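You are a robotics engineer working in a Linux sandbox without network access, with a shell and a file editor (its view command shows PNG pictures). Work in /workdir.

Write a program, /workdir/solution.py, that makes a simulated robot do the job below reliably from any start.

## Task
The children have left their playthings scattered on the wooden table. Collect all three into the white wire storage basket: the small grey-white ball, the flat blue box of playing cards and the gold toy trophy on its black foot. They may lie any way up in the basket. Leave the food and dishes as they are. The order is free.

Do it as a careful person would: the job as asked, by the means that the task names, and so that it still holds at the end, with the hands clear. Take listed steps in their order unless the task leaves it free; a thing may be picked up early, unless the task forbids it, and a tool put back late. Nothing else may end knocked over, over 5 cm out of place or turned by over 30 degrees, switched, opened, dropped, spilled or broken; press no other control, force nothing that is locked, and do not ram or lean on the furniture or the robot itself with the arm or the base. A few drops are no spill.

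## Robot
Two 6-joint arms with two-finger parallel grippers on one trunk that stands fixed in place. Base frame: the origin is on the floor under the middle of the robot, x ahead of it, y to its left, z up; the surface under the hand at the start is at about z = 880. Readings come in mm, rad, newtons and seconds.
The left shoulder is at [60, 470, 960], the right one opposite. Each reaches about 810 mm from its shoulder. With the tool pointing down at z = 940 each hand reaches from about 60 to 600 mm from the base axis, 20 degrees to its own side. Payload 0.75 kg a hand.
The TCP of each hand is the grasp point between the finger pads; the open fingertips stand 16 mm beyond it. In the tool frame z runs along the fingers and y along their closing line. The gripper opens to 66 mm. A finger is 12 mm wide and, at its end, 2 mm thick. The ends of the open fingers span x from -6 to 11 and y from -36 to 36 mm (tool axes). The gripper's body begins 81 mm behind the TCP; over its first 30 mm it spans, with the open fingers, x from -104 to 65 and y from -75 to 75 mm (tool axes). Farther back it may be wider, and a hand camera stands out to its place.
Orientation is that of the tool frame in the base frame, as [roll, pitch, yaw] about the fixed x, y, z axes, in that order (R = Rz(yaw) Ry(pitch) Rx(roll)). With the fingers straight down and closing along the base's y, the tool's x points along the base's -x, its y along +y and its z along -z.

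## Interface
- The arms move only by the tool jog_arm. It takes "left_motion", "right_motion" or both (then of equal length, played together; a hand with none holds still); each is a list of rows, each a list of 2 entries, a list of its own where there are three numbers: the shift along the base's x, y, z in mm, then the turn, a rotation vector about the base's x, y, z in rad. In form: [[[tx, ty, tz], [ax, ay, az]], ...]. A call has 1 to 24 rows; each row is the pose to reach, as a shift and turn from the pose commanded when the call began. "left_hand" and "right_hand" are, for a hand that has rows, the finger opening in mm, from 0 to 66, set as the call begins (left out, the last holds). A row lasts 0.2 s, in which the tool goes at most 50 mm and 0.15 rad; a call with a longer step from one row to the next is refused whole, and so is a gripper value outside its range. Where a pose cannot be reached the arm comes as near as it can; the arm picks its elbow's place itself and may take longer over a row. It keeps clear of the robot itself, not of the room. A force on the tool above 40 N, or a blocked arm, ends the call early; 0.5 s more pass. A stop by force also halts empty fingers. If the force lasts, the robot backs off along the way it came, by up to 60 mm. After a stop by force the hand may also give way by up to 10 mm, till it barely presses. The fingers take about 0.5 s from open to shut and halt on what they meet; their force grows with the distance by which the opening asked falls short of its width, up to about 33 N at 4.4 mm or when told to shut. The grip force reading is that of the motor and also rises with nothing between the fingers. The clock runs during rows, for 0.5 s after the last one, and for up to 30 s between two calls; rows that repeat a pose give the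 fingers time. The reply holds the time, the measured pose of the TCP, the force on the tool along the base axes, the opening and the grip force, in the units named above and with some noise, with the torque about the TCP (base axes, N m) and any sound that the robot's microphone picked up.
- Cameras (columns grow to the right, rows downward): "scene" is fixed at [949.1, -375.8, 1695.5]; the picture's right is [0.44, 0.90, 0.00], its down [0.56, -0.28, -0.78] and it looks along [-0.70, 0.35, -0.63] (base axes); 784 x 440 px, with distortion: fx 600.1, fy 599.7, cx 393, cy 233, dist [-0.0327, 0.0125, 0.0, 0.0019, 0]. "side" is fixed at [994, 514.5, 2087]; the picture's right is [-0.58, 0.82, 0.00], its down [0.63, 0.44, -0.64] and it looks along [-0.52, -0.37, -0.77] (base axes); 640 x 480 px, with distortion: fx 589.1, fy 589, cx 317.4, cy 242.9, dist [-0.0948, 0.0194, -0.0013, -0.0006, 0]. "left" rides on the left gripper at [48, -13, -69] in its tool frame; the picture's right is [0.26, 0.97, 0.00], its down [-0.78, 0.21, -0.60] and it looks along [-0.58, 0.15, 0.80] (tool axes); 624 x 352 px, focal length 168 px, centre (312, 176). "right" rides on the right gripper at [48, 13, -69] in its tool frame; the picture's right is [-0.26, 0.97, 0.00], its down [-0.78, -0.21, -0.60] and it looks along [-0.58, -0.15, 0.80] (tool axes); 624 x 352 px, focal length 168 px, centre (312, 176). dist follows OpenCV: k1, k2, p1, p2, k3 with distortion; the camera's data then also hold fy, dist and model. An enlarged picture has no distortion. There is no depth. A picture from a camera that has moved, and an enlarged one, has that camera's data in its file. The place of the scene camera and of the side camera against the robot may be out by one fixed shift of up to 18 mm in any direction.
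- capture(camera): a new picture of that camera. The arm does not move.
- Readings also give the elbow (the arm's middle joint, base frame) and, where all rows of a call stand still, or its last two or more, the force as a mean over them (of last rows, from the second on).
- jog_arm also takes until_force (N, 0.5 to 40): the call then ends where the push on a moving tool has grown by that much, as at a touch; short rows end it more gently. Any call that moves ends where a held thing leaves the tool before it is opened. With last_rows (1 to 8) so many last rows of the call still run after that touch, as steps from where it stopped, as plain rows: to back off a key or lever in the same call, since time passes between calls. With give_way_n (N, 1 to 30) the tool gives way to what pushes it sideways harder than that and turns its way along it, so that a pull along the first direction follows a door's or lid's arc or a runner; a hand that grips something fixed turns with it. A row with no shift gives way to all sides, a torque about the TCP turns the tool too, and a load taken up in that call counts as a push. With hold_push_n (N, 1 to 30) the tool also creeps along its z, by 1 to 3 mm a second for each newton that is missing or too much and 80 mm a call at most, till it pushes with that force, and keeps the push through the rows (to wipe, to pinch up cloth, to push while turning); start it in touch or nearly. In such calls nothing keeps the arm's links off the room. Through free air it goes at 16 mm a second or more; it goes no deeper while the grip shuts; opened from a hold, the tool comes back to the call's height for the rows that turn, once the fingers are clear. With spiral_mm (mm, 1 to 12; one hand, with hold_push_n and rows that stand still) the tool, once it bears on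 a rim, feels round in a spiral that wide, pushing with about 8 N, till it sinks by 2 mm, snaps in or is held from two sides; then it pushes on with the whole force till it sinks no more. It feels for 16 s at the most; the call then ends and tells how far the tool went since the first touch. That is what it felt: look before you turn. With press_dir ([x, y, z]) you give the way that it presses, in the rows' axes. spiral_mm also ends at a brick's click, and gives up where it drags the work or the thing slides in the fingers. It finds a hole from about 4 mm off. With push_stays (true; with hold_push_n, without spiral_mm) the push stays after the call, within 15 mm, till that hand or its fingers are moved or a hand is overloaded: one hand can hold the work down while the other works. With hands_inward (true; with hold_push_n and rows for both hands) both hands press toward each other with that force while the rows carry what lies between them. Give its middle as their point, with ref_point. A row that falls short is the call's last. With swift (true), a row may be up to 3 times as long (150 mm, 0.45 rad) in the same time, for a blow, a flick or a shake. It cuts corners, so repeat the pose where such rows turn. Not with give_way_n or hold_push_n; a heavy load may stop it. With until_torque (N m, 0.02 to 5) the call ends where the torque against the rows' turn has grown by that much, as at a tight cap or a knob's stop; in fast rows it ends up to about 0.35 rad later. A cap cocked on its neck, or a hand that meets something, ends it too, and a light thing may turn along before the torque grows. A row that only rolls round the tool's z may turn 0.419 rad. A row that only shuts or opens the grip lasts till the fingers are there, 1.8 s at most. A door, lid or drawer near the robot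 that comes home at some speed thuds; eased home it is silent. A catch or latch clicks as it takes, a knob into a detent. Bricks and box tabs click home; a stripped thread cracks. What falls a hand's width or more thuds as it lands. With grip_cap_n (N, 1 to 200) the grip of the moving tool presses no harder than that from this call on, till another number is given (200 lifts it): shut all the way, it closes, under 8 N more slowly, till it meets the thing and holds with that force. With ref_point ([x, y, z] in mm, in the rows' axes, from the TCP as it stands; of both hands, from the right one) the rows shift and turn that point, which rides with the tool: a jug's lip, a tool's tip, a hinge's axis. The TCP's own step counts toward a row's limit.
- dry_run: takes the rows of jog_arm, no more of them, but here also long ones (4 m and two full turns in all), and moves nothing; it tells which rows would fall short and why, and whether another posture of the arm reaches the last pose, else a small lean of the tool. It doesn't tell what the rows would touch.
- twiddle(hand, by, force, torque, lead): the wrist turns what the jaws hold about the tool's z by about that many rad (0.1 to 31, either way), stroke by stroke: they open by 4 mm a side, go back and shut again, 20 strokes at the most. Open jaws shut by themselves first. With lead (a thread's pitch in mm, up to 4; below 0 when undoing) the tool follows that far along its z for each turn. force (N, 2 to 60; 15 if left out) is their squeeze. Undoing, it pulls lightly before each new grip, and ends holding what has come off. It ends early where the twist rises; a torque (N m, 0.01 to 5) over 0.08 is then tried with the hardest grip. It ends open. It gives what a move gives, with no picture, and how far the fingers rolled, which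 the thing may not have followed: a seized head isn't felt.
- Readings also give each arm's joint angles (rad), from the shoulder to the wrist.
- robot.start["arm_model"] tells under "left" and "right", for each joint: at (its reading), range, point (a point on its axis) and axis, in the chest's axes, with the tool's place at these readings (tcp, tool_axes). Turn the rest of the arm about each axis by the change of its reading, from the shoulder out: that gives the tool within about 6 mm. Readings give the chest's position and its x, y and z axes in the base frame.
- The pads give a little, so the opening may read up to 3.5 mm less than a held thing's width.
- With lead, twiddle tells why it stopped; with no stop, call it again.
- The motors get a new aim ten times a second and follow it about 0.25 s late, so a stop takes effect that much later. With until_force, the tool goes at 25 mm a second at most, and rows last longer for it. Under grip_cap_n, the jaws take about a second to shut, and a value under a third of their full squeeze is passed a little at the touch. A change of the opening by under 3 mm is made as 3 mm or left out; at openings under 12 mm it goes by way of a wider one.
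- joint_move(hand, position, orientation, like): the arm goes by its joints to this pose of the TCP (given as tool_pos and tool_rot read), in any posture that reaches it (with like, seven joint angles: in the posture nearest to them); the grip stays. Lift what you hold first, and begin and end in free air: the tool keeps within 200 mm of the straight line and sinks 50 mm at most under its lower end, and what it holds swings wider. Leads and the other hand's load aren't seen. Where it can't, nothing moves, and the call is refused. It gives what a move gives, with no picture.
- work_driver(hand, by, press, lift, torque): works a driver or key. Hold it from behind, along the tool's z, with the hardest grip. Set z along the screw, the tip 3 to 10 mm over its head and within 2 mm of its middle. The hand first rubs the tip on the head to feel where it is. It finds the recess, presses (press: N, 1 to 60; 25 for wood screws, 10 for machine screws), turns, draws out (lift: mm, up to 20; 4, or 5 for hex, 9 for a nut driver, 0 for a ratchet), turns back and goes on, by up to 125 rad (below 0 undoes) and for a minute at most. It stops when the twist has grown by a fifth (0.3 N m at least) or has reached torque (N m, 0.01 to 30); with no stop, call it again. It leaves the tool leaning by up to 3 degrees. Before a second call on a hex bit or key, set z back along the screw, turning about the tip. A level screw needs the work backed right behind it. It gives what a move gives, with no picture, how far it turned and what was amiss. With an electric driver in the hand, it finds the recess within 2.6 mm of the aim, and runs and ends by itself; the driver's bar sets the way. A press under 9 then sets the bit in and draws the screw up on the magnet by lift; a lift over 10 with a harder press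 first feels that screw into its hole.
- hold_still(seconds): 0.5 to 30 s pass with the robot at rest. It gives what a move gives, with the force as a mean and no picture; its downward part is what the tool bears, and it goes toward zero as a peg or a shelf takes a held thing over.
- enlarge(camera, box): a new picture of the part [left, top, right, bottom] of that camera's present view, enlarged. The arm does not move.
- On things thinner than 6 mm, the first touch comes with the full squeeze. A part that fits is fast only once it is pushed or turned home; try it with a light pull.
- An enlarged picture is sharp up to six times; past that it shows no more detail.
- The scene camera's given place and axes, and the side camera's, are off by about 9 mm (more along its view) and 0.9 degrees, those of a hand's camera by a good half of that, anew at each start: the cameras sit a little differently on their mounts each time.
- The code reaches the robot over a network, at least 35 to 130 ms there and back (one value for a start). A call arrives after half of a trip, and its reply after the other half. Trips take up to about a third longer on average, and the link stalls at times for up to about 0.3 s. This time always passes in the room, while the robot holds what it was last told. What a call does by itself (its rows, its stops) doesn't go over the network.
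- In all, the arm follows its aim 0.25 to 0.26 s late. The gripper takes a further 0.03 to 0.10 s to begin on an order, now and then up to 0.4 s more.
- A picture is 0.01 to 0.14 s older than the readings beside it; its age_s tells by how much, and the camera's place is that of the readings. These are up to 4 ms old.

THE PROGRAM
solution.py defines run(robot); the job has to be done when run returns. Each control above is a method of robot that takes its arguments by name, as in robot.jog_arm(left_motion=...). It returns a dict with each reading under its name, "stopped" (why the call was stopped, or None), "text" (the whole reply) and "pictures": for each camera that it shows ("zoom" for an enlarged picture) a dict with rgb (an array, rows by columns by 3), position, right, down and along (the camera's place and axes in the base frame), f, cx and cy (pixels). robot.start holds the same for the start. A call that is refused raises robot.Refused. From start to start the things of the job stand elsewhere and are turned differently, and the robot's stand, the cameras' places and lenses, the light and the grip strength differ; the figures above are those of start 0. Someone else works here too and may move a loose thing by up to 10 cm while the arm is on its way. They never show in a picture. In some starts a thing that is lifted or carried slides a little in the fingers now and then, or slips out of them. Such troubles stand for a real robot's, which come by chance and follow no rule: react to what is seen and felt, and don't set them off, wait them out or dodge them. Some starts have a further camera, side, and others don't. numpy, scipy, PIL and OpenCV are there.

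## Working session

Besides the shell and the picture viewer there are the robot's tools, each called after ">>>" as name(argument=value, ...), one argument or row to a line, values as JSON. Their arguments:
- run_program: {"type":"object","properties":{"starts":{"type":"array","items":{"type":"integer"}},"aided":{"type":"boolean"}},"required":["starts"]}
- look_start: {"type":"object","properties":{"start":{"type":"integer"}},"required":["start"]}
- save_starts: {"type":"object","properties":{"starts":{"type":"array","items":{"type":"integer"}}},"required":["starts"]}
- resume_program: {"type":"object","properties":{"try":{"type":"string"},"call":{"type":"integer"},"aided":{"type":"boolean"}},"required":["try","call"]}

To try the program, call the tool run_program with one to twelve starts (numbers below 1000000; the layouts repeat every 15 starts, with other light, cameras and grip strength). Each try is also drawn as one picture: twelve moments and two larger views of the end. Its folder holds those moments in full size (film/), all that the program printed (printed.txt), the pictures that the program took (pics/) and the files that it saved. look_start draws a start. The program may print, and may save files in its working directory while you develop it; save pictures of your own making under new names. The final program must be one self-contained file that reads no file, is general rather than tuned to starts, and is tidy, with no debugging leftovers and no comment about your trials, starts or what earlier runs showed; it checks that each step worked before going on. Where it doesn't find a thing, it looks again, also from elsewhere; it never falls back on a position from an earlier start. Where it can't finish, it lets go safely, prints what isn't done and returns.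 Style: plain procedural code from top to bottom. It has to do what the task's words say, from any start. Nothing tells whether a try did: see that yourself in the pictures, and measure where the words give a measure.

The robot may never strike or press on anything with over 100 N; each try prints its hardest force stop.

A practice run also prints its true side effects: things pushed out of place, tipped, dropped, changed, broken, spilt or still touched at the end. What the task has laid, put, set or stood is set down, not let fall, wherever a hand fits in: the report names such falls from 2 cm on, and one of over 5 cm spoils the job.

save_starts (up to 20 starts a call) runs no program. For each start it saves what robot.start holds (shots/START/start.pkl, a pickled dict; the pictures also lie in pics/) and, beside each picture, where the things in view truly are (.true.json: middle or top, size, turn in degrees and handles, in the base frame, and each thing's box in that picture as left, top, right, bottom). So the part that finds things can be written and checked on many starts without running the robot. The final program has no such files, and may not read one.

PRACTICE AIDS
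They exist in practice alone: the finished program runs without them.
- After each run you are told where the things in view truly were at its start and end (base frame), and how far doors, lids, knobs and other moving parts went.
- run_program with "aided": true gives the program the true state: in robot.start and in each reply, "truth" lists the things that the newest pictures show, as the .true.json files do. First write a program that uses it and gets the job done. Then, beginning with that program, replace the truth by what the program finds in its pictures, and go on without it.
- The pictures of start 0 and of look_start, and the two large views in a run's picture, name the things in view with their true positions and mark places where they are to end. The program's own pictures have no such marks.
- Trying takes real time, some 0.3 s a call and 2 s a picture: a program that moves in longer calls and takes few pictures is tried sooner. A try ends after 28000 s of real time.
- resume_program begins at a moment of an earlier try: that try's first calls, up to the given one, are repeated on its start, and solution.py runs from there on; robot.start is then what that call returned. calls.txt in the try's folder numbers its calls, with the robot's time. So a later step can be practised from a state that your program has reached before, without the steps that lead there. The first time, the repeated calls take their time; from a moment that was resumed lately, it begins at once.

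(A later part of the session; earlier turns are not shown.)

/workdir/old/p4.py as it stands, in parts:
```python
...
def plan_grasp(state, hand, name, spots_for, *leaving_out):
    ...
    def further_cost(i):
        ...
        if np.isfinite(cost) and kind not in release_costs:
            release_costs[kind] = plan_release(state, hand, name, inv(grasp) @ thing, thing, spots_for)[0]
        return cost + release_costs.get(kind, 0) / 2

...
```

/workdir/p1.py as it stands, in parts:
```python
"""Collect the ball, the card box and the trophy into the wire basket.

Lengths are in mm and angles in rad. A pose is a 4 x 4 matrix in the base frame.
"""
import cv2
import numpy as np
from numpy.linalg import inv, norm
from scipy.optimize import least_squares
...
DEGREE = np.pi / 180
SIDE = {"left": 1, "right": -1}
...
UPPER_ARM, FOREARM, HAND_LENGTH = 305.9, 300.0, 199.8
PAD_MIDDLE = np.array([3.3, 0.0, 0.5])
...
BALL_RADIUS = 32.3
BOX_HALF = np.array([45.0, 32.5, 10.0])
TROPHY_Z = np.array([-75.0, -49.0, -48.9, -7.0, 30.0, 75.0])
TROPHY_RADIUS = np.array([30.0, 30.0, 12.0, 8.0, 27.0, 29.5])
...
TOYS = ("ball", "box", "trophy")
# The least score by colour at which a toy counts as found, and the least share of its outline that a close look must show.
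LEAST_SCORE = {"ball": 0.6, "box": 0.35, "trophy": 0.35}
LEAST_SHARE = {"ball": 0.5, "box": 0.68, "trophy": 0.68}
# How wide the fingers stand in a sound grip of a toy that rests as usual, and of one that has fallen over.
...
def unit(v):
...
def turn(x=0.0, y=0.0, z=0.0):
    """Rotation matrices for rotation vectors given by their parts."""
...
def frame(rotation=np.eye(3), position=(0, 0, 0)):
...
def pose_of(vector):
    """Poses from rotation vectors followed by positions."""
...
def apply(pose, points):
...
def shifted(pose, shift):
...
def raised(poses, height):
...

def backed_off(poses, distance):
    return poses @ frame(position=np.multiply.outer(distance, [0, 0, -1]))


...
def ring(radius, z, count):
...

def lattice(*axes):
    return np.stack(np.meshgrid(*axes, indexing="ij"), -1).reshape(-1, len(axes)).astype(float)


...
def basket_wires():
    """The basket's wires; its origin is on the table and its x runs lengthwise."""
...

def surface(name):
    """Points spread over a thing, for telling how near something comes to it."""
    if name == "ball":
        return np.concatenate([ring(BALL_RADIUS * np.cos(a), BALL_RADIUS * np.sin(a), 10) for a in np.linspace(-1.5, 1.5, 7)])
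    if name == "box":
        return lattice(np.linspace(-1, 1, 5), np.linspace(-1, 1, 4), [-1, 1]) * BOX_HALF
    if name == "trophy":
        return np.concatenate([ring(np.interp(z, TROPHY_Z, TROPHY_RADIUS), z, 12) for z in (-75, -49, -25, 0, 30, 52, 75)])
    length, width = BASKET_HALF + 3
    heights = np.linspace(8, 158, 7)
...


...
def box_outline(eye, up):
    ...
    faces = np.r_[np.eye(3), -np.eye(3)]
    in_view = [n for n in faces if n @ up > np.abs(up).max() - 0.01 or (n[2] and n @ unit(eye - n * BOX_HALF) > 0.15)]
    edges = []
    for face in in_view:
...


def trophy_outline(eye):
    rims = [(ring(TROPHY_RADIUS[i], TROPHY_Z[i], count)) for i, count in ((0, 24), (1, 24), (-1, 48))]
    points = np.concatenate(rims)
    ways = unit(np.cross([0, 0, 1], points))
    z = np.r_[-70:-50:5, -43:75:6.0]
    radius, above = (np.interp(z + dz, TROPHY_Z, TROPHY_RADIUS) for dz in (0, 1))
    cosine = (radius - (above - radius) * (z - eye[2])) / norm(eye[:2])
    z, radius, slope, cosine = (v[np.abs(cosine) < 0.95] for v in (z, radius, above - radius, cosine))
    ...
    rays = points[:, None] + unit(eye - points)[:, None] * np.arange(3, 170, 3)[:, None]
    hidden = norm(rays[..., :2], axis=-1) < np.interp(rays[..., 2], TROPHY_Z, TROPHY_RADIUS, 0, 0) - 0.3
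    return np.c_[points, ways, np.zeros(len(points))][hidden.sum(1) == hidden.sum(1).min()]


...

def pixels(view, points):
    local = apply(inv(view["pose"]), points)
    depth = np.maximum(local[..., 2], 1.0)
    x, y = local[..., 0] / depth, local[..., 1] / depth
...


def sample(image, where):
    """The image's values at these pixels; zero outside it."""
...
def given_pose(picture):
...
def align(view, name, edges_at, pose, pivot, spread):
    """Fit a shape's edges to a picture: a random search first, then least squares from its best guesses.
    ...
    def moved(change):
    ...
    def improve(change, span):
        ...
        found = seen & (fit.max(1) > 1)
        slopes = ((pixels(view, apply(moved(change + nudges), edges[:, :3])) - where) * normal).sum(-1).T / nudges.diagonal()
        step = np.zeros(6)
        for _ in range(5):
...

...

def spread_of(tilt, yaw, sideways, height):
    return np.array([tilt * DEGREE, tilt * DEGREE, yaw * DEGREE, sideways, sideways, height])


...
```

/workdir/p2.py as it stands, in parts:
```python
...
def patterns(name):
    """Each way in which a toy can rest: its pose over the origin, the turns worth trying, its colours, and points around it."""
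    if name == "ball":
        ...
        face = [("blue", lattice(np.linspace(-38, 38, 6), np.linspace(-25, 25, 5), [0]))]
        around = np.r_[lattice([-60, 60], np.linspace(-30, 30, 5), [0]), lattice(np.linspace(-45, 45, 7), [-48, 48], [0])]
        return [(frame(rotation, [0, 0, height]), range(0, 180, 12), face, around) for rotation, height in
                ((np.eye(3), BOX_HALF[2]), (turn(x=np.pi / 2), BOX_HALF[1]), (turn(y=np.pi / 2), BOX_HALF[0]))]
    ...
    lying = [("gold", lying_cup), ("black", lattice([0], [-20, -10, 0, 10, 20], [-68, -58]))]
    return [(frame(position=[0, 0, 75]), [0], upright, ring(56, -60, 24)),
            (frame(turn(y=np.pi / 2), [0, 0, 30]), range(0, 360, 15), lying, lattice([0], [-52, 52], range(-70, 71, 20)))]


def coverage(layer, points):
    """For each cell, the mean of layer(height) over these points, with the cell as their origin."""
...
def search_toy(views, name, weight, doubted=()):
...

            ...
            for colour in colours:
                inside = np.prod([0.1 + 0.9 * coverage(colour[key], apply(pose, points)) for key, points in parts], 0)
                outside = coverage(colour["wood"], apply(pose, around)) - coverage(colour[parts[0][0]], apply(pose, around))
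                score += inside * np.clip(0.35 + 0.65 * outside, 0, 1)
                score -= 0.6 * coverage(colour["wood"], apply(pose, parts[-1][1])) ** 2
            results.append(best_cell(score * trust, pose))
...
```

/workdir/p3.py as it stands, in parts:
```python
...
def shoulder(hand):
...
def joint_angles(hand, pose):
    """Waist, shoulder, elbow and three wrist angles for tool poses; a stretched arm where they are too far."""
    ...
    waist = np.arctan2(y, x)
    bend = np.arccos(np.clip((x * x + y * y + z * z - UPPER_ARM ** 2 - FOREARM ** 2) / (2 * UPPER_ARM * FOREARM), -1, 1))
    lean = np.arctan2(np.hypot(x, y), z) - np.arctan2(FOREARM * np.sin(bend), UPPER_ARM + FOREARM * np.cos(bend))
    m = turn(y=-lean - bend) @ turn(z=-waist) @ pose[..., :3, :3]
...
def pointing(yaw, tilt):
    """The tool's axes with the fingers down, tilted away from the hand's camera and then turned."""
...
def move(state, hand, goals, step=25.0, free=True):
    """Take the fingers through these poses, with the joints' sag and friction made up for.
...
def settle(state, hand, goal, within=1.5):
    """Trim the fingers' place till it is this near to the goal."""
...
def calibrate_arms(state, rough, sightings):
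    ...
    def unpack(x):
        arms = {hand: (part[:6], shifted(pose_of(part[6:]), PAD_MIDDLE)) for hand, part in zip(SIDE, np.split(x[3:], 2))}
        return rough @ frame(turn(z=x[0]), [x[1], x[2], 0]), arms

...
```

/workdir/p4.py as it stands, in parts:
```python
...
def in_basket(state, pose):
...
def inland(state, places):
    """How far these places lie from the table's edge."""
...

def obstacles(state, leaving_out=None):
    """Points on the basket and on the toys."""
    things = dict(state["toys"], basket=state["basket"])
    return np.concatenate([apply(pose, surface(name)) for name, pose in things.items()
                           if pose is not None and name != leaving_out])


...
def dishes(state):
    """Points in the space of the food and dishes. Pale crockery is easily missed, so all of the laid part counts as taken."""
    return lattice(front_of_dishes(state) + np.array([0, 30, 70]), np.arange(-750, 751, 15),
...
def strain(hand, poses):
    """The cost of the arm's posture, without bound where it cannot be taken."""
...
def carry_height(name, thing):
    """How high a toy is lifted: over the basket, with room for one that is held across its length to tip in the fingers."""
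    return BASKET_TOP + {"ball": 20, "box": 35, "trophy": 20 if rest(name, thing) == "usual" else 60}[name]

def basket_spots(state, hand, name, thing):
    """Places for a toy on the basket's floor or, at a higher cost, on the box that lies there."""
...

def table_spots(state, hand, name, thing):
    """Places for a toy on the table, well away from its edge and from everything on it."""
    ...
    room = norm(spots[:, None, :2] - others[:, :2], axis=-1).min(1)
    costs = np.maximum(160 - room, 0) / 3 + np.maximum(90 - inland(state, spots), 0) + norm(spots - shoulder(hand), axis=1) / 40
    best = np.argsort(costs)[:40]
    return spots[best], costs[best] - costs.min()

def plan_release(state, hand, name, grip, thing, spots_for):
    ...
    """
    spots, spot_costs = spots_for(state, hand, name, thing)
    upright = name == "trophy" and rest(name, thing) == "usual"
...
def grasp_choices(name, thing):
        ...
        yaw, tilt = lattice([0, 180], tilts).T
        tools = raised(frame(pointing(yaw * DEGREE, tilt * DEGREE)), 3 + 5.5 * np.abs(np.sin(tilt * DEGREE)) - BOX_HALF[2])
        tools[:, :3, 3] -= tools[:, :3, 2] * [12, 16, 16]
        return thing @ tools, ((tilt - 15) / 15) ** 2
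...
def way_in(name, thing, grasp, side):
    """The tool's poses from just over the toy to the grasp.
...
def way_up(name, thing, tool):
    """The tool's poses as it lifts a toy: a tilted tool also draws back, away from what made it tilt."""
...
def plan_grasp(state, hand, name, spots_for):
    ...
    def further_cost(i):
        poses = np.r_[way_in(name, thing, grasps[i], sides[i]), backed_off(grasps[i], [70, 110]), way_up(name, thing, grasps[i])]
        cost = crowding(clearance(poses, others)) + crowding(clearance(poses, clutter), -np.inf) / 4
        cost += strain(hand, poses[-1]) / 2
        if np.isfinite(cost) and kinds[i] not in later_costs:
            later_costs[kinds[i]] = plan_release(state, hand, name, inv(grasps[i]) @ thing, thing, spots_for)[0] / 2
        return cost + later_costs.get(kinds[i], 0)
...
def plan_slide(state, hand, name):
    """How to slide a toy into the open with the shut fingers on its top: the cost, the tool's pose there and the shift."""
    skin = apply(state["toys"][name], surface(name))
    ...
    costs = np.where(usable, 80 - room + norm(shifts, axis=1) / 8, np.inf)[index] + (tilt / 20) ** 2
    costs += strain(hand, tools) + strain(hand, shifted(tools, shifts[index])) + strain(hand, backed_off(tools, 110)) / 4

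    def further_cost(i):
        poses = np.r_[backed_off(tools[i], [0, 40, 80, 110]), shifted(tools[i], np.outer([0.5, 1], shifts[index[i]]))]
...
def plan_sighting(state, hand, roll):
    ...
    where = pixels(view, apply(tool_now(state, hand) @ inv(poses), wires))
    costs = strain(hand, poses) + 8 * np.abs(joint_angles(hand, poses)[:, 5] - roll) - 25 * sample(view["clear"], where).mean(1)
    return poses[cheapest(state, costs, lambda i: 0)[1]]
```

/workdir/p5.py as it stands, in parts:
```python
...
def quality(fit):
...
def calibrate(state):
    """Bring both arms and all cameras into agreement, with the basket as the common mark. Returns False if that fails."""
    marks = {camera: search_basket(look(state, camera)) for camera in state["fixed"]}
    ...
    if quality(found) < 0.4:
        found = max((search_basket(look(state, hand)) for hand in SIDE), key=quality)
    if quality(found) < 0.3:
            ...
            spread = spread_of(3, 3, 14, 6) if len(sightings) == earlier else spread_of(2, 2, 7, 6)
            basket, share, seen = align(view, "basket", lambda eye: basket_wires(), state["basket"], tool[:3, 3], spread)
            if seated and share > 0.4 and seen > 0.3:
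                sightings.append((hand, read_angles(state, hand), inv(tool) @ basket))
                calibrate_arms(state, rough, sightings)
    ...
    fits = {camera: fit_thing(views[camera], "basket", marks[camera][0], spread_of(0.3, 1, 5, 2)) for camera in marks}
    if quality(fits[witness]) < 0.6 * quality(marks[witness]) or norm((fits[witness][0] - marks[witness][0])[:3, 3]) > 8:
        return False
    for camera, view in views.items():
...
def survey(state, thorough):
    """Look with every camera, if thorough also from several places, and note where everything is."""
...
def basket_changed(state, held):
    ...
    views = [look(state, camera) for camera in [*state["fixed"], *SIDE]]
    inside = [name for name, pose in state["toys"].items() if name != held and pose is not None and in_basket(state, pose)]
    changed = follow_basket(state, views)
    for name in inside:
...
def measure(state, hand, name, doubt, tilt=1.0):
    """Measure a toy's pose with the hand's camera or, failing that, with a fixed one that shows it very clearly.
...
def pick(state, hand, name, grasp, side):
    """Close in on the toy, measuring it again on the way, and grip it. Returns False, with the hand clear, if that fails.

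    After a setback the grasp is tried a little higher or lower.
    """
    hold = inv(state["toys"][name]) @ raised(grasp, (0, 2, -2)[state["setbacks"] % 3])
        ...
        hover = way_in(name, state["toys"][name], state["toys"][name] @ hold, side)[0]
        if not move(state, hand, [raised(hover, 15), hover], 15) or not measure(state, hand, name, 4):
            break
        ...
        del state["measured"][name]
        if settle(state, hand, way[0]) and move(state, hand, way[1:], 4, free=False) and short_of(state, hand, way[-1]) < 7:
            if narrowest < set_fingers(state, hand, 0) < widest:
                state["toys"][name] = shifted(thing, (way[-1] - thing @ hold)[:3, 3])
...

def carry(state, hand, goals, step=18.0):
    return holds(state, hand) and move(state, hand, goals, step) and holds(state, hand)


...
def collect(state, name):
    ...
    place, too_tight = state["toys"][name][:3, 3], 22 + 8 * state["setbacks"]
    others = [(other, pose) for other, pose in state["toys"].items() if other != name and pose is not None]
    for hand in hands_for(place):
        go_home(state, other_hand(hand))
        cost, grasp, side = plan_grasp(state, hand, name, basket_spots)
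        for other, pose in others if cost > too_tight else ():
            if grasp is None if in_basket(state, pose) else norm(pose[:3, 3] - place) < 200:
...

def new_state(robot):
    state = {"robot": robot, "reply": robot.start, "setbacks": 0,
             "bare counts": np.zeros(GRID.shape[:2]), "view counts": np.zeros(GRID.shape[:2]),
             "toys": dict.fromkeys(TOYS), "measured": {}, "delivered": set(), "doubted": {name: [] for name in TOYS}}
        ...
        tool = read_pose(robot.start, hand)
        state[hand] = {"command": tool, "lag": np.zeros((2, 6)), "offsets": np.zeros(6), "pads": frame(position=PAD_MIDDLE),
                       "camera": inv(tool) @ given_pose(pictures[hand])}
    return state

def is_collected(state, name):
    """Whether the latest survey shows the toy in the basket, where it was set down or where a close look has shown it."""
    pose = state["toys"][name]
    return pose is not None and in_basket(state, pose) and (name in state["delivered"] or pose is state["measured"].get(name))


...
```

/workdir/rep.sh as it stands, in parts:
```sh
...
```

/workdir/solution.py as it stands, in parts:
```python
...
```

```bash
cd /workdir && sh rep.sh 028; grep -B12 -A12 'STOP ' runs/028_start341/log.txt | cut -c1-220; grep -E 'search|CONFIRM' runs/028_start346/log.txt | cut -c1-150
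```

```text
028_start337: CAL;PICK ball;PUT ball;PICK box;PUT box;PICK trophy;PUT trophy;END maxF 31; All three toys are in the basket.
028_start339: CAL;PICK ball;PUT ball;PICK box;PUT box;PICK trophy;SLID trophy (351,175,1147 y-51 t-5 u10) [true [348, 185, 1145] y65 t1];PUT trophy;END maxF 30; All three toys are in the basket.
028_start340: CAL;PICK ball;PUT ball;PICK box;PUT box;PICK trophy;PUT trophy;END maxF 29; All three toys are in the basket.
028_start341: CAL;PICK ball;PUT ball;PICK box;SLID box (340,378,1084 y162 t7 u0.99) [true [335, 379, 1085] y-108 t6];PUT box;STOP 104 stopped in row 15 (left hand): the force on the tool passed its limit at 40 N (the readings are from after the stop);PICK trophy False;PICK trophy;PUT trophy;END maxF 28; All three toys are in the basket.
028_start342: CAL;PICK ball;PUT ball;PICK box;PUT box;PICK trophy;PUT trophy;END maxF 29; All three toys are in the basket.
028_start343: CAL;PICK ball;PUT ball;PICK box;SLID box (409,122,1086 y-90 t-2 u10) [true [406, 124, 1088] y0 t1];PUT box;PICK trophy;PUT trophy;END maxF 27; All three toys are in the basket.
028_start344: CAL;PICK ball;PUT ball;PICK box;PUT box;PICK trophy;PUT trophy;END maxF 28; All three toys are in the basket.
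028_start346: CAL;PICK ball;PUT ball;PICK trophy;SLID trophy (382,304,1128 y-0 t-1 u10) [true [382, 305, 1128] y-84 t0];PUT trophy table;MOVED 98 playing card box [376, 210, 890] [416, 158, 890];PICK box False;MOVED 113 playing card box [416, 158, 890] [365, 212, 890];SLIDE box [true [364, 213, 890] y62 t0];PICK box False;PICK box;PUT box;PICK trophy;PUT trophy;END maxF 33; All three toys are in the basket.
  #91 l mv (405,124,1117 y-91 t25 u-0.90) e[-1.5 -1.7  3. ] F[ 1. -2. -7.] w66.0  [true [402, 9, 896] y179.0 t0]
PUT box True baske (405,2,895 y89 t0 u1.00) [true [402, 9, 896] y179.0 t0]
SURVEY False
 search ball 2.79 (416,-108,911 y-0 t-0 u1.00) [true [409, -88, 917] y-61.0 t0]
 search box 2.79 (404,0,890 y96 t-0 u1.00) [true [402, 9, 896] y179.0 t0]
 search trophy 1.36 (460,360,955 y-0 t-0 u1.00) [true [469, 366, 955] y60.0 t0]
  #97 fit trophy q0.86 seen1.00 d[-0.3 -0.8 -0.  12.1  3.4  1.8] (472,363,957 y-0 t-1 u1.00) [true [469, 366, 955] y60.0 t0]
CONFIRM trophy left
 plan_grasp left trophy [] cost 1 (472,363,1014 y-15 t20 u-0.94) 1 2.2s
  #99 fit trophy q0.95 seen1.00 d[ 0.1 -0.1  0.   0.4  0.6 -0. ] (472,364,957 y-0 t-1 u1.00) [true [469, 366, 955] y60.0 t0]
  #100 l mv (464,366,1070 y-15 t20 u-0.94) e[-1.  -1.  -5.8] F[2. 0. 6.] w66.0  
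  #101 fit trophy q0.92 seen1.00 d[ 0.1  0.   0.   0.9  0.2 -0.7] (473,364,956 y-0 t-1 u1.00) [true [469, 366, 955] y60.0 t0]
   STOP 104 stopped in row 15 (left hand): the force on the tool passed its limit at 40 N (the readings are from after the stop); the commanded pose is now the me
  #104 l mv (473,364,1013 y-15 t20 u-0.94) e[ 3.  -9.9 39. ] F[-2.  0.  0.] w66.0 STOPPED 
  #105 l mv (476,354,1077 y-14 t25 u-0.90) e[-0.1 -0.1  8.1] F[ 1. -0. -8.] w66.0  
  #106 l mv (436,373,1117 y-15 t20 u-0.94) e[2.  1.2 0.3] F[ 1. -1. -8.] w66.0  
PICK trophy False
SURVEY False
 search ball 2.78 (416,-108,911 y-0 t-0 u1.00) [true [409, -88, 917] y-61.0 t0]
 search box 2.79 (404,8,890 y84 t-0 u1.00) [true [402, 9, 896] y179.0 t0]
 search trophy 1.32 (464,364,955 y-0 t-0 u1.00) [true [469, 366, 955] y61.0 t0]
  #112 fit trophy q0.96 seen1.00 d[-0.5 -0.5 -0.   8.2 -1.8  1.7] (472,362,957 y-0 t-1 u1.00) [true [469, 366, 955] y61.0 t0]
CONFIRM trophy left
 plan_grasp left trophy [] cost 2 (472,362,1014 y-30 t20 u-0.94) 1 2.3s
  #114 fit trophy q0.92 seen1.00 d[ 0.2 -0.4  0.   0.9  1.   0.1] (473,363,957 y-0 t-1 u1.00) [true [469, 366, 955] y61.0 t0]
 search ball 2.48 (452,-364,911 y-0 t-0 u1.00) [true [443, -366, 911] y83.0 t0]
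 search box 1.94 (376,208,890 y156 t-0 u1.00) [true [376, 210, 890] y61.0 t0]
 search trophy 1.56 (376,308,955 y-0 t-0 u1.00) [true [382, 306, 955] y-84.0 t0]
CONFIRM ball right
 search ball 3.39 (416,-184,911 y-0 t-0 u1.00) [true [408, -185, 917] y-113.0 t0]
 search box 1.94 (376,208,890 y156 t-0 u1.00) [true [376, 210, 890] y61.0 t0]
 search trophy 1.48 (380,308,955 y-0 t-0 u1.00) [true [382, 306, 955] y-84.0 t0]
CONFIRM box left
CONFIRM trophy left
 search ball 2.70 (416,-184,911 y-0 t-0 u1.00) [true [408, -185, 917] y-113.0 t0]
 search ball 2.62 (416,-184,911 y-0 t-0 u1.00) [true [408, -185, 917] y-113.0 t0]
 search ball 3.51 (428,-184,911 y-0 t-0 u1.00) [true [408, -185, 917] y-113.0 t0]
 search box 2.92 (380,208,890 y156 t-0 u1.00) [true [376, 210, 890] y61.0 t0]
 search trophy 2.30 (376,556,955 y-0 t-0 u1.00) [true [378, 563, 955] y22.0 t0]
CONFIRM box left
 search ball 3.46 (416,-184,911 y-0 t-0 u1.00) [true [408, -185, 917] y-113.0 t0]
 search box 2.07 (416,156,890 y156 t-0 u1.00) [true [416, 158, 890] y62.0 t0]
 search trophy 2.27 (376,556,955 y-0 t-0 u1.00) [true [378, 563, 955] y22.0 t0]
CONFIRM box left
 search ball 3.50 (416,-184,911 y-0 t-0 u1.00) [true [408, -185, 917] y-113.0 t0]
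 search box 2.12 (364,212,890 y156 t-0 u1.00) [true [364, 213, 890] y62.0 t0]
 search trophy 2.25 (372,556,955 y-0 t-0 u1.00) [true [378, 563, 955] y22.0 t0]
CONFIRM box left
 search ball 3.50 (416,-184,911 y-0 t-0 u1.00) [true [408, -185, 917] y-113.0 t0]
 search box 2.03 (360,200,890 y156 t-0 u1.00) [true [365, 198, 890] y63.0 t0]
 search trophy 2.24 (376,556,955 y-0 t-0 u1.00) [true [378, 563, 955] y22.0 t0]
CONFIRM box left
 search ball 3.75 (416,-184,911 y-0 t-0 u1.00) [true [408, -185, 917] y-113.0 t0]
 search ball 2.83 (416,-184,911 y-0 t-0 u1.00) [true [408, -185, 917] y-113.0 t0]
 search ball 2.72 (416,-184,911 y-0 t-0 u1.00) [true [408, -185, 917] y-113.0 t0]
 search box 2.46 (416,-68,890 y84 t-0 u1.00) [true [411, -81, 896] y0.0 t0]
 search trophy 2.26 (372,556,955 y-0 t-0 u1.00) [true [378, 563, 955] y22.0 t0]
CONFIRM trophy left
 search ball 3.63 (408,-188,911 y-0 t-0 u1.00) [true [408, -185, 917] y-113.0 t0]
 search box 2.21 (412,-76,890 y96 t-0 u1.00) [true [411, -81, 896] y0.0 t0]
 search ball 2.65 (416,-184,911 y-0 t-0 u1.00) [true [408, -185, 917] y-113.0 t0]
 search box 3.18 (416,-80,890 y96 t-0 u1.00) [true [411, -81, 896] y0.0 t0]
 search ball 2.85 (428,-188,911 y-0 t-0 u1.00) [true [408, -185, 917] y-113.0 t0]
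 search box 2.07 (408,-76,890 y84 t-0 u1.00) [true [411, -81, 896] y0.0 t0]
 search trophy 2.92 (404,8,955 y-0 t-0 u1.00) [true [404, 14, 961] y24.0 t0]
```

```bash
cd /workdir && grep -A26 'SLIDE box' runs/028_start346/log.txt | cut -c1-220
```

```text
SLIDE box [true [364, 213, 890] y62.0 t0]
SURVEY False
 search ball 3.50 (416,-184,911 y-0 t-0 u1.00) [true [408, -185, 917] y-113.0 t0]
 search box 2.12 (364,212,890 y156 t-0 u1.00) [true [364, 213, 890] y62.0 t0]
 search trophy 2.25 (372,556,955 y-0 t-0 u1.00) [true [378, 563, 955] y22.0 t0]
  #123 fit box q1.00 seen1.00 d[ 0.1  0.1 -3.8  1.2 -2.1 -3.5] (365,210,886 y152 t-0 u1.00) [true [364, 213, 890] y62.0 t0]
CONFIRM box left
 plan_grasp left box [] cost 3 (360,213,896 y-28 t30 u-0.87) 1 2.9s
  #125 fit box q1.00 seen1.00 d[-0.2 -0.3 -0.1 -0.3  0.3  1.5] (365,210,888 y152 t0 u1.00) [true [364, 213, 890] y62.0 t0]
  #126 l mv (363,219,931 y-28 t30 u-0.85) e[0.7 2.5 0.7] F[ 0. -2.  8.] w66.0  
  #127 fit box q1.00 seen1.00 d[-0.1 -0.2  0.2 -0.3  1.   0.2] (365,211,888 y152 t0 u1.00) [true [364, 213, 890] y62.0 t0]
  #133 l mv (356,207,896 y-28 t30 u-0.86) e[ 6.2 -1.7 18.4] F[-6.  9. 29.] w65.6  
  #134 l mv (362,205,939 y-26 t33 u-0.83) e[-3.7  2.1 -8.4] F[  0.  -0. -11.] w66.0  
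  #135 l mv (311,238,992 y-28 t30 u-0.87) e[-0.5 -0.8 -0.6] F[  2.  -1. -10.] w66.0  
PICK box False
SURVEY False
 search ball 3.50 (416,-184,911 y-0 t-0 u1.00) [true [408, -185, 917] y-113.0 t0]
 search box 2.03 (360,200,890 y156 t-0 u1.00) [true [365, 198, 890] y63.0 t0]
 search trophy 2.24 (376,556,955 y-0 t-0 u1.00) [true [378, 563, 955] y22.0 t0]
  #141 fit box q1.00 seen1.00 d[ 0.2  0.2 -2.6  6.2 -5.  -2.6] (366,195,887 y153 t-0 u1.00) [true [365, 198, 890] y63.0 t0]
CONFIRM box left
 plan_grasp left box [] cost 3 (361,198,897 y-27 t30 u-0.87) -1 3.2s
  #143 fit box q1.00 seen1.00 d[-0.2 -0.3 -0.  -0.6  0.6  0.5] (366,196,888 y153 t0 u1.00) [true [365, 198, 890] y63.0 t0]
  #144 l mv (357,192,933 y-27 t30 u-0.85) e[-1.3 -0.  -0.1] F[ 2. -3.  8.] w66.0  
  #145 fit box q1.00 seen1.00 d[-0.2 -0.2 -0.2 -1.2  0.5  0.2] (364,196,888 y153 t0 u1.00) [true [365, 198, 890] y63.0 t0]
  #147 l mv (363,206,898 y-27 t30 u-0.86) e[1.2 1.  0.3] F[-1. -3.  8.] w66.0  
  #148 l fingers 0 -> 62.9 grip 27.7
```

```bash
cd /workdir; awk '{ if (length($0)>120) n++; if (length($0)>m) m=length($0) } END {print n, m}' core.py; awk 'length($0)>120 {print FILENAME":"FNR": "length($0)}' p?.py | tr '\n' ' '; python3 -m pyflakes core.py; python3 - <<'E'
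import ast,re
src=open('/workdir/core.py').read(); t=ast.parse(src)
names=[n.name for n in t.body if isinstance(n,ast.FunctionDef)]+[x.id for n in t.body if isinstance(n,ast.Assign) for tg in n.targets for x in ast.walk(tg) if isinstance(x,ast.Name)]
print([n for n in names if len(re.findall(r'\b'+n+r'\b',src))<2])
for f in t.body:
    if isinstance(f,ast.FunctionDef):
        used={x.id for x in ast.walk(f) if isinstance(x,ast.Name) and isinstance(x.ctx,ast.Load)}
        st={x.id for x in ast.walk(f) if isinstance(x,ast.Name) and isinstance(x.ctx,ast.Store)}|{a.arg for a in f.args.args}
        u=st-used-{'_'}
        if u: print(f.name,u)
print([f.name for f in t.body if isinstance(f,ast.FunctionDef) and not ast.get_docstring(f)])
E
```

```text
27 129
p1.py:37: 123 p1.py:133: 126 p1.py:137: 123 p1.py:325: 125 p2.py:30: 128 p2.py:35: 122 p2.py:43: 122 p2.py:85: 124 p3.py:13: 121 p3.py:179: 121 p4.py:55: 126 p4.py:107: 124 p4.py:130: 128 p4.py:192: 123 p4.py:248: 129 p4.py:260: 123 p4.py:272: 121 p4.py:297: 128 p5.py:40: 122 p5.py:57: 121 p5.py:66: 121 p5.py:124: 123 p5.py:190: 122 p5.py:207: 124 p5.py:342: 124 p5.py:348: 122 p5.py:350: 126 []
basket_spots {'thing'}
table_spots {'thing'}
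['unit', 'frame', 'vector_of', 'apply', 'shifted', 'raised', 'backed_off', 'ring', 'lattice', 'trophy_outline', 'pixels', 'blur', 'given_pose', 'spread_of', 'fit_thing', 'best_cell', 'shoulder', 'tool_pose', 'reachable', 'read_pose', 'read_angles', 'holds', 'basket_cells', 'in_basket', 'spacing', 'levelled', 'quality', 'hands_for', 'other_hand', 'carry', 'new_state', 'run']
python3.13: No module named pyflakes
```

```bash
cd /workdir && cp p?.py old/ && python3 - <<'E'
from sub import sub
sub('p1.py','''"""Collect the ball, the card box and the trophy into the wire basket.

''','''"""Collect the ball, the card box and the trophy into the wire basket.

The basket's wires serve as a mark that brings the arms and the cameras into agreement. Then, over and over: survey the
table, take a close look at a toy that is not in the basket, grip it, carry it over and set it down on a free spot.
Whatever slips or is moved meanwhile shows up in the next survey.

''')
sub('p1.py','''# The least score by colour at which a toy counts as found, and the least share of its outline that a close look must show.
LEAST_SCORE = {"ball": 0.6, "box": 0.35, "trophy": 0.35}
''','''
# The least score by colour at which a toy counts as found.
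LEAST_SCORE = {"ball": 0.6, "box": 0.35, "trophy": 0.35}
# The least share of its outline that a close look must show.
''')
sub('p1.py','''        return np.concatenate([ring(BALL_RADIUS * np.cos(a), BALL_RADIUS * np.sin(a), 10) for a in np.linspace(-1.5, 1.5, 7)])
''','''        return BALL_RADIUS * np.concatenate([ring(np.cos(a), np.sin(a), 10) for a in np.linspace(-1.5, 1.5, 7)])
''')
sub('p1.py','''        return np.concatenate([ring(np.interp(z, TROPHY_Z, TROPHY_RADIUS), z, 12) for z in (-75, -49, -25, 0, 30, 52, 75)])
''','''        return np.concatenate([ring(trophy_radius(z), z, 12) for z in (-75, -49, -25, 0, 30, 52, 75)])
''')
sub('p1.py','''def surface(name):''','''def trophy_radius(z):
    return np.interp(z, TROPHY_Z, TROPHY_RADIUS, 0, 0)


def surface(name):''')
sub('p1.py','''    in_view = [n for n in faces if n @ up > np.abs(up).max() - 0.01 or (n[2] and n @ unit(eye - n * BOX_HALF) > 0.15)]
''','''    in_view = [n for n in faces if n @ up > np.abs(up).max() - 0.01 or (n[2] and n @ unit(eye - n * BOX_HALF) > 0.15)]
''')
sub('p1.py','''def trophy_outline(eye):
    rims = [(ring(TROPHY_RADIUS[i], TROPHY_Z[i], count)) for i, count in ((0, 24), (1, 24), (-1, 48))]
    points = np.concatenate(rims)
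''','''def trophy_outline(eye):
    """The trophy's rims and flanks, as far as it does not hide them itself."""
    points = np.concatenate([ring(TROPHY_RADIUS[i], TROPHY_Z[i], count) for i, count in ((0, 24), (1, 24), (-1, 48))])
''')
sub('p1.py','''    radius, above = (np.interp(z + dz, TROPHY_Z, TROPHY_RADIUS) for dz in (0, 1))
''','''    radius, above = trophy_radius(z), trophy_radius(z + 1)
''')
sub('p1.py','''np.interp(rays[..., 2], TROPHY_Z, TROPHY_RADIUS, 0, 0) - 0.3''','''trophy_radius(rays[..., 2]) - 0.3''')
sub('p1.py','''        slopes = ((pixels(view, apply(moved(change + nudges), edges[:, :3])) - where) * normal).sum(-1).T / nudges.diagonal()
''','''        nudged = pixels(view, apply(moved(change + nudges), edges[:, :3]))
        slopes = ((nudged - where) * normal).sum(-1).T / nudges.diagonal()
''')
sub('p1.py','''def pixels(view, points):
''','''def pixels(view, points):
    """Where these points lie in the picture."""
''')
sub('p1.py','''def spread_of(tilt, yaw, sideways, height):
''','''def spread_of(tilt, yaw, sideways, height):
    """How far a pose may be off, from turns given in degrees and shifts."""
''')
sub('p1.py','''def backed_off(poses, distance):
''','''def backed_off(poses, distance):
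    """Tool poses drawn back along the fingers."""
''')
sub('p1.py','''def lattice(*axes):
''','''def lattice(*axes):
    """All combinations of these values, one to a row."""
''')
sub('p2.py','''    """Each way in which a toy can rest: its pose over the origin, the turns worth trying, its colours, and points around it."""''',
'''    """Each way in which a toy can rest: its pose over the origin, the turns to try, its colours, points around it."""''')
sub('p2.py','''        around = np.r_[lattice([-60, 60], np.linspace(-30, 30, 5), [0]), lattice(np.linspace(-45, 45, 7), [-48, 48], [0])]
''','''        around = np.r_[lattice([-60, 60], range(-30, 31, 15), [0]), lattice(range(-45, 46, 15), [-48, 48], [0])]
''')
sub('p2.py','''    return [(frame(position=[0, 0, 75]), [0], upright, ring(56, -60, 24)),
            (frame(turn(y=np.pi / 2), [0, 0, 30]), range(0, 360, 15), lying, lattice([0], [-52, 52], range(-70, 71, 20)))]
''','''    beside = lattice([0], [-52, 52], range(-70, 71, 20))
    return [(frame(position=[0, 0, 75]), [0], upright, ring(56, -60, 24)),
            (frame(turn(y=np.pi / 2), [0, 0, 30]), range(0, 360, 15), lying, beside)]
''')
sub('p2.py','''                inside = np.prod([0.1 + 0.9 * coverage(colour[key], apply(pose, points)) for key, points in parts], 0)
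                outside = coverage(colour["wood"], apply(pose, around)) - coverage(colour[parts[0][0]], apply(pose, around))
                score += inside * np.clip(0.35 + 0.65 * outside, 0, 1)
''','''                inside = np.prod([0.1 + 0.9 * coverage(colour[key], apply(pose, points)) for key, points in parts], 0)
                bare, alike = (coverage(colour[key], apply(pose, around)) for key in ("wood", parts[0][0]))
                score += inside * np.clip(0.35 + 0.65 * (bare - alike), 0, 1)
''')
sub('p3.py','''    bend = np.arccos(np.clip((x * x + y * y + z * z - UPPER_ARM ** 2 - FOREARM ** 2) / (2 * UPPER_ARM * FOREARM), -1, 1))
''','''    cosine = (x * x + y * y + z * z - UPPER_ARM ** 2 - FOREARM ** 2) / (2 * UPPER_ARM * FOREARM)
    bend = np.arccos(np.clip(cosine, -1, 1))
''')
sub('p3.py','''        arms = {hand: (part[:6], shifted(pose_of(part[6:]), PAD_MIDDLE)) for hand, part in zip(SIDE, np.split(x[3:], 2))}
''','''        parts = zip(SIDE, np.split(x[3:], 2))
        arms = {hand: (part[:6], shifted(pose_of(part[6:]), PAD_MIDDLE)) for hand, part in parts}
''')
sub('p4.py','''    """Points in the space of the food and dishes. Pale crockery is easily missed, so all of the laid part counts as taken."""''',
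'''    """Points in the space of the food and dishes: all of the laid part counts as taken."""''')
sub('p4.py','def basket_spots(state, hand, name, thing):','def basket_spots(state, hand, name):')
sub('p4.py','def table_spots(state, hand, name, thing):','def table_spots(state, hand, name):')
sub('p4.py','spots_for(state, hand, name, thing)','spots_for(state, hand, name)')
sub('p4.py','''    """How high a toy is lifted: over the basket, with room for one that is held across its length to tip in the fingers."""''',
'''    """How high a toy is lifted: over the basket, with room for one that is held across its length to tip."""''')
sub('p4.py','''    costs = np.maximum(160 - room, 0) / 3 + np.maximum(90 - inland(state, spots), 0) + norm(spots - shoulder(hand), axis=1) / 40
''','''    costs = np.maximum(160 - room, 0) / 3 + np.maximum(90 - inland(state, spots), 0)
    costs += norm(spots - shoulder(hand), axis=1) / 40
''')
sub('p4.py','''        tools = raised(frame(pointing(yaw * DEGREE, tilt * DEGREE)), 3 + 5.5 * np.abs(np.sin(tilt * DEGREE)) - BOX_HALF[2])
''','''        tip_height = 3 + 5.5 * np.abs(np.sin(tilt * DEGREE))
        tools = raised(frame(pointing(yaw * DEGREE, tilt * DEGREE)), tip_height - BOX_HALF[2])
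''')
sub('p4.py','''        poses = np.r_[way_in(name, thing, grasps[i], sides[i]), backed_off(grasps[i], [70, 110]), way_up(name, thing, grasps[i])]
''','''        grasp = grasps[i]
        poses = np.r_[way_in(name, thing, grasp, sides[i]), backed_off(grasp, [70, 110]), way_up(name, thing, grasp)]
''')
sub('p4.py','inv(grasps[i]) @ thing, thing, spots_for','inv(grasp) @ thing, thing, spots_for')
sub('p4.py','''    """How to slide a toy into the open with the shut fingers on its top: the cost, the tool's pose there and the shift."""''',
'''    """How to slide a toy into the open with the shut fingers on its top: the cost, the tool's pose and the shift."""''')
sub('p4.py','''    costs += strain(hand, tools) + strain(hand, shifted(tools, shifts[index])) + strain(hand, backed_off(tools, 110)) / 4
''','''    costs += strain(hand, tools) + strain(hand, shifted(tools, shifts[index]))
    costs += strain(hand, backed_off(tools, 110)) / 4
''')
sub('p4.py','''    costs = strain(hand, poses) + 8 * np.abs(joint_angles(hand, poses)[:, 5] - roll) - 25 * sample(view["clear"], where).mean(1)
''','''    in_view = sample(view["clear"], where).mean(1)
    costs = strain(hand, poses) + 8 * np.abs(joint_angles(hand, poses)[:, 5] - roll) - 25 * in_view
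''')
sub('p5.py','''    """Bring both arms and all cameras into agreement, with the basket as the common mark. Returns False if that fails."""''',
'''    """Bring both arms and all cameras into agreement, with the basket as their mark. Returns False if that fails."""''')
sub('p5.py','''            basket, share, seen = align(view, "basket", lambda eye: basket_wires(), state["basket"], tool[:3, 3], spread)
''','''            pose, share, seen = align(view, "basket", lambda eye: basket_wires(), state["basket"], tool[:3, 3], spread)
''')
sub('p5.py','inv(tool) @ basket))','inv(tool) @ pose))')
sub('p5.py','''    if quality(fits[witness]) < 0.6 * quality(marks[witness]) or norm((fits[witness][0] - marks[witness][0])[:3, 3]) > 8:
''','''    before, after = marks[witness], fits[witness]
    if quality(after) < 0.6 * quality(before) or norm((after[0] - before[0])[:3, 3]) > 8:
''')
sub('p5.py','''    inside = [name for name, pose in state["toys"].items() if name != held and pose is not None and in_basket(state, pose)]
''','''    inside = [name for name, pose in other_toys(state, held) if in_basket(state, pose)]
''')
sub('p5.py','''    others = [(other, pose) for other, pose in state["toys"].items() if other != name and pose is not None]
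    for hand''','''    for hand''')
sub('p5.py','for other, pose in others if cost > too_tight else ():','for other, pose in other_toys(state, name) if cost > too_tight else ():')
sub('p4.py','''def obstacles(state, leaving_out=None):
    """Points on the basket and on the toys."""
    things = dict(state["toys"], basket=state["basket"])
    return np.concatenate([apply(pose, surface(name)) for name, pose in things.items()
                           if pose is not None and name != leaving_out])
''','''def other_toys(state, name):
    """The names and poses of the toys that have been found, but for this one."""
    return [(other, pose) for other, pose in state["toys"].items() if other != name and pose is not None]


def obstacles(state, leaving_out=None):
    """Points on the toys and on the basket."""
    things = other_toys(state, leaving_out) + [("basket", state["basket"])]
    return np.concatenate([apply(pose, surface(name)) for name, pose in things])
''')
sub('p5.py','''        if not move(state, hand, [raised(hover, 15), hover], 15) or not measure(state, hand, name, 4):''','''        if not move(state, hand, [raised(hover, 15), hover], 15) or not measure(state, hand, name, 4):''')
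sub('p5.py','''    """Close in on the toy, measuring it again on the way, and grip it. Returns False, with the hand clear, if that fails.

    After a setback the grasp is tried a little higher or lower.
''','''    """Close in on the toy, measuring it again on the way, and grip it.

    Returns False, with the hand clear, if that fails. After a setback the grasp is tried a little higher or lower.
''')
sub('p5.py','''        if settle(state, hand, way[0]) and move(state, hand, way[1:], 4, free=False) and short_of(state, hand, way[-1]) < 7:
''','''        moved = settle(state, hand, way[0]) and move(state, hand, way[1:], 4, free=False)
        if moved and short_of(state, hand, way[-1]) < 7:
''')
sub('p5.py','''def new_state(robot):
''','''def new_state(robot):
    """All that the program knows: of each arm, of the fixed cameras, of the table's top and of the toys."""
''')
sub('p5.py','''        state[hand] = {"command": tool, "lag": np.zeros((2, 6)), "offsets": np.zeros(6), "pads": frame(position=PAD_MIDDLE),
                       "camera": inv(tool) @ given_pose(pictures[hand])}
''','''        state[hand] = {"command": tool, "lag": np.zeros((2, 6)), "offsets": np.zeros(6),
                       "pads": frame(position=PAD_MIDDLE), "camera": inv(tool) @ given_pose(pictures[hand])}
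''')
sub('p5.py','''    """Whether the latest survey shows the toy in the basket, where it was set down or where a close look has shown it."""
    pose = state["toys"][name]
    return pose is not None and in_basket(state, pose) and (name in state["delivered"] or pose is state["measured"].get(name))
''','''    """Whether the latest survey shows the toy in the basket, and it was set down there or seen there from close by."""
    pose = state["toys"][name]
    expected = name in state["delivered"] or pose is state["measured"].get(name)
    return pose is not None and in_basket(state, pose) and expected
''')
sub('p5.py','''def carry(state, hand, goals, step=18.0):
''','''def carry(state, hand, goals, step=18.0):
    """Move with a toy in the hand. Returns False if the move was stopped or the toy is gone."""
''')
E
sh build.sh; awk 'length($0)>120 {print FILENAME":"FNR": "length($0)": "$0}' p?.py; python3 -c "import core"; cat tmp/t4.py | head -40
```

```text
import sys,time; sys.path.insert(0,'/workdir')
from tools import *
import core as K
from multiprocessing import Pool
def desc(T): return f"({T[0,3]:.0f},{T[1,3]:.0f},{T[2,3]:.0f} y{np.degrees(K.heading(T)):.0f} t{np.degrees(np.arcsin(-T[2,0])):.0f})"
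def state(i):
    t=truth(i); P=lambda n,d=0:K.frame(K.turn(z=np.radians(t[n]['yaw']+d)),t[n]['centre'])
    s={'setbacks':0,'toys':{'box':P('playing card box',90),'trophy':P('trophy'),'ball':P('dryer ball')},'basket':K.shifted(P('freezer basket',90),[0,0,-85])}
    X=K.GRID[...,0]; s['bare counts']=1.*((X>272)&((X<568)|(X>740))&(abs(K.GRID[...,1])<650)); s['view counts']=X*0+1; return s
def job(i):
    s=state(i); out=[]; t0=time.time(); inv=np.linalg.inv
    for n in K.TOYS:
        h='right' if n=='ball' else 'left'
        c,g,side=K.plan_grasp(s,h,n,K.basket_spots)
        if n=='box' and c>22 and K.plan_grasp(dict(s,toys={**s['toys'],'trophy':None}),h,n,K.basket_spots)[0]<min(22,c-10):
            T=s['toys']['trophy']; c1,g,_=K.plan_grasp(s,h,'trophy',K.table_spots); c2,hi,lo=K.plan_release(s,h,'trophy',inv(g)@T,T,K.table_spots)
            s['toys']['trophy']=lo@inv(g)@T; out.append(f'({c:.0f}) ASIDE {c1:.0f} {desc(lo)}'); c,g,side=K.plan_grasp(s,h,n,K.basket_spots)
        if g is None or n=='box' and c>22:
            c0=c; c,T,sh=K.plan_slide(s,h,n); out.append(f'{n} ({c0:.0f}) slide {c:.0f} {T is not None and desc(T)} {sh}')
            if T is None: continue
            s['toys'][n]=K.shifted(s['toys'][n],sh); c,g,side=K.plan_grasp(s,h,n,K.basket_spots)
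            if g is None: continue
        c2,hi,lo=K.plan_release(s,h,n,inv(g)@s['toys'][n],s['toys'][n],K.basket_spots); s['toys'][n]=lo@inv(g)@s['toys'][n]
        out.append(f"{n[:2]} {c:.0f} {desc(g)[-9:]}>{c2:.0f} {desc(lo)[-9:]} u{(inv(s['basket'])@s['toys'][n])[:3,3].round()} b{K.joint_angles(h,hi)[2]:.2f}")
    return ' | '.join([str(i),f'{time.time()-t0:.0f}s',*out])
if __name__=='__main__':
    with Pool(2) as p: print('\n'.join(p.map(job,range(15))))
```

```bash
cd /workdir && python3 tmp/t4.py | cut -c1-210 | head -16 && cp core.py solution.py && cp core.py old/core_v029.py
```

```text
0 | 11s | ba 0  y30 t-0)>7  y66 t-0) u[-90.  -0.  39.] b0.64 | bo 3 y-96 t20)>1 y-84 t20) u[10. -0. 16.] b0.71 | tr 2 y-15 t20)>15 y-84 t20) u[100.  -0.  82.] b0.74
1 | 11s | ba 2 -90 t-10)>1 8 y90 t5) u[90. -0. 38.] b0.85 | (inf) ASIDE 0 (380,536,1012 y75 t10) | bo 1 y-29 t30)>12 y-90 t30) u[-20.  -0.  16.] b0.62 | tr 2 -75 t-20)>20 105 t-20) u[-110.   -0.   82.] b0.60
2 | 13s | ba 0  y30 t10)>8  y90 t10) u[70.  0. 39.] b0.70 | bo 5 -154 t20)>6 y-90 t20) u[-20.   0.  16.] b0.81 | tr 0  y-0 t10)>9 y-90 t10) u[-110.    0.   82.] b0.73
3 | 5s | ba 0  y-0 t-0)>1  y87 t-0) u[90.  0. 39.] b0.76 | bo 1 y-67 t20)>6 y-78 t20) u[-20.   0.  16.] b0.76 | tr 0 y-15 t10)>10 y-78 t10) u[-110.    0.   82.] b0.71
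4 | 5s | ba 0  y15 t-0)>2  y84 t-0) u[-90.  -0.  39.] b0.81 | bo 0 y-18 t20)>3 y-81 t20) u[10. -0. 16.] b0.82 | tr 3 y-15 t10)>5 y-51 t10) u[100.   0.  82.] b0.84
5 | 8s | ba 1  y15 t20)>3 8 y75 t5) u[80.  0. 38.] b0.90 | bo 3 y-51 t30)>5 y-90 t30) u[-20.   0.  16.] b0.68 | tr 0 y-30 t10)>12 y-60 t10) u[-110.    0.   82.] b0.76
6 | 12s | ba 0  y15 t-0)>5  y60 t-0) u[90.  0. 39.] b0.80 | bo 4 y-90 t30)>11 y-75 t30) u[-10.  20.  16.] b0.80 | tr 3 y-60 t20)>22 y-45 t20) u[-100.    0.   82.] b0.72
7 | 9s | ba 0  y15 t-0)>2  y75 t-0) u[90. -0. 39.] b0.77 | bo 3 -152 t-0)>22 y-90 t22) u[-10.   0.  33.] b0.77 | tr 6 180 t-20)>11 y90 t-20) u[-120.    0.   82.] b0.66
8 | 16s | ba 2  y15 t30)>5 9 y69 t0) u[-90.   0.  39.] b0.78 | box (inf) slide 17 (477,337,915 y15 t20) [-120.    0.    0.] | bo 2 y-87 t20)>2 y-81 t20) u[10.  0. 16.] b0.83 | tr 3  y-0 t20)>15 y-81 t20) u[100.
9 | 12s | ba 2  y-0 t20)>10 8 y84 t5) u[70.  0. 38.] b0.68 | bo 1  y34 t10)>5 y-81 t10) u[-30.  -0.  16.] b0.76 | tr 5 150 t-20)>6 y99 t-20) u[-120.    0.   82.] b0.83
10 | 6s | ba 0  y-0 t-0)>0  y74 t-0) u[-90.   0.  39.] b0.77 | bo 2 y-77 t20)>5 y-91 t20) u[10. -0. 16.] b0.83 | tr 6 165 t-30)>16 y89 t-30) u[110.   0.  82.] b0.94
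11 | 8s | ba 0  y30 t-0)>5  y75 t-0) u[90.  0. 39.] b0.78 | bo 1 y-16 t30)>3 y-90 t30) u[-10.   0.  17.] b0.87 | tr 4 y-15 t10)>6 y-75 t10) u[-100.    0.   82.] b0.71
12 | 13s | ba 0  y45 t10)>10  y75 t10) u[70.  0. 39.] b0.82 | bo 4 y-73 t30)>12 y-90 t30) u[-30.   0.  16.] b0.61 | tr 0 y-30 t10)>18 y-75 t10) u[-120.  -20.   82.] b0.72
13 | 11s | ba 2  y30 t30)>10  y90 t15) u[60.  0. 38.] b0.77 | bo 1  y31 t20)>10 y-90 t20) u[-30.   0.  16.] b0.85 | tr 11 120 t-30)>16 y90 t-30) u[-120.    0.   82.] b0.88
14 | 10s | ba 0  y45 t-0)>6  y65 t-0) u[90.  0. 39.] b0.66 | bo 1  y14 t-0)>4 y-85 t-0) u[-10.  -0.  16.] b0.76 | tr 2  y-0 t30)>12  y35 t30) u[-120.   -0.   82.] b0.68
```

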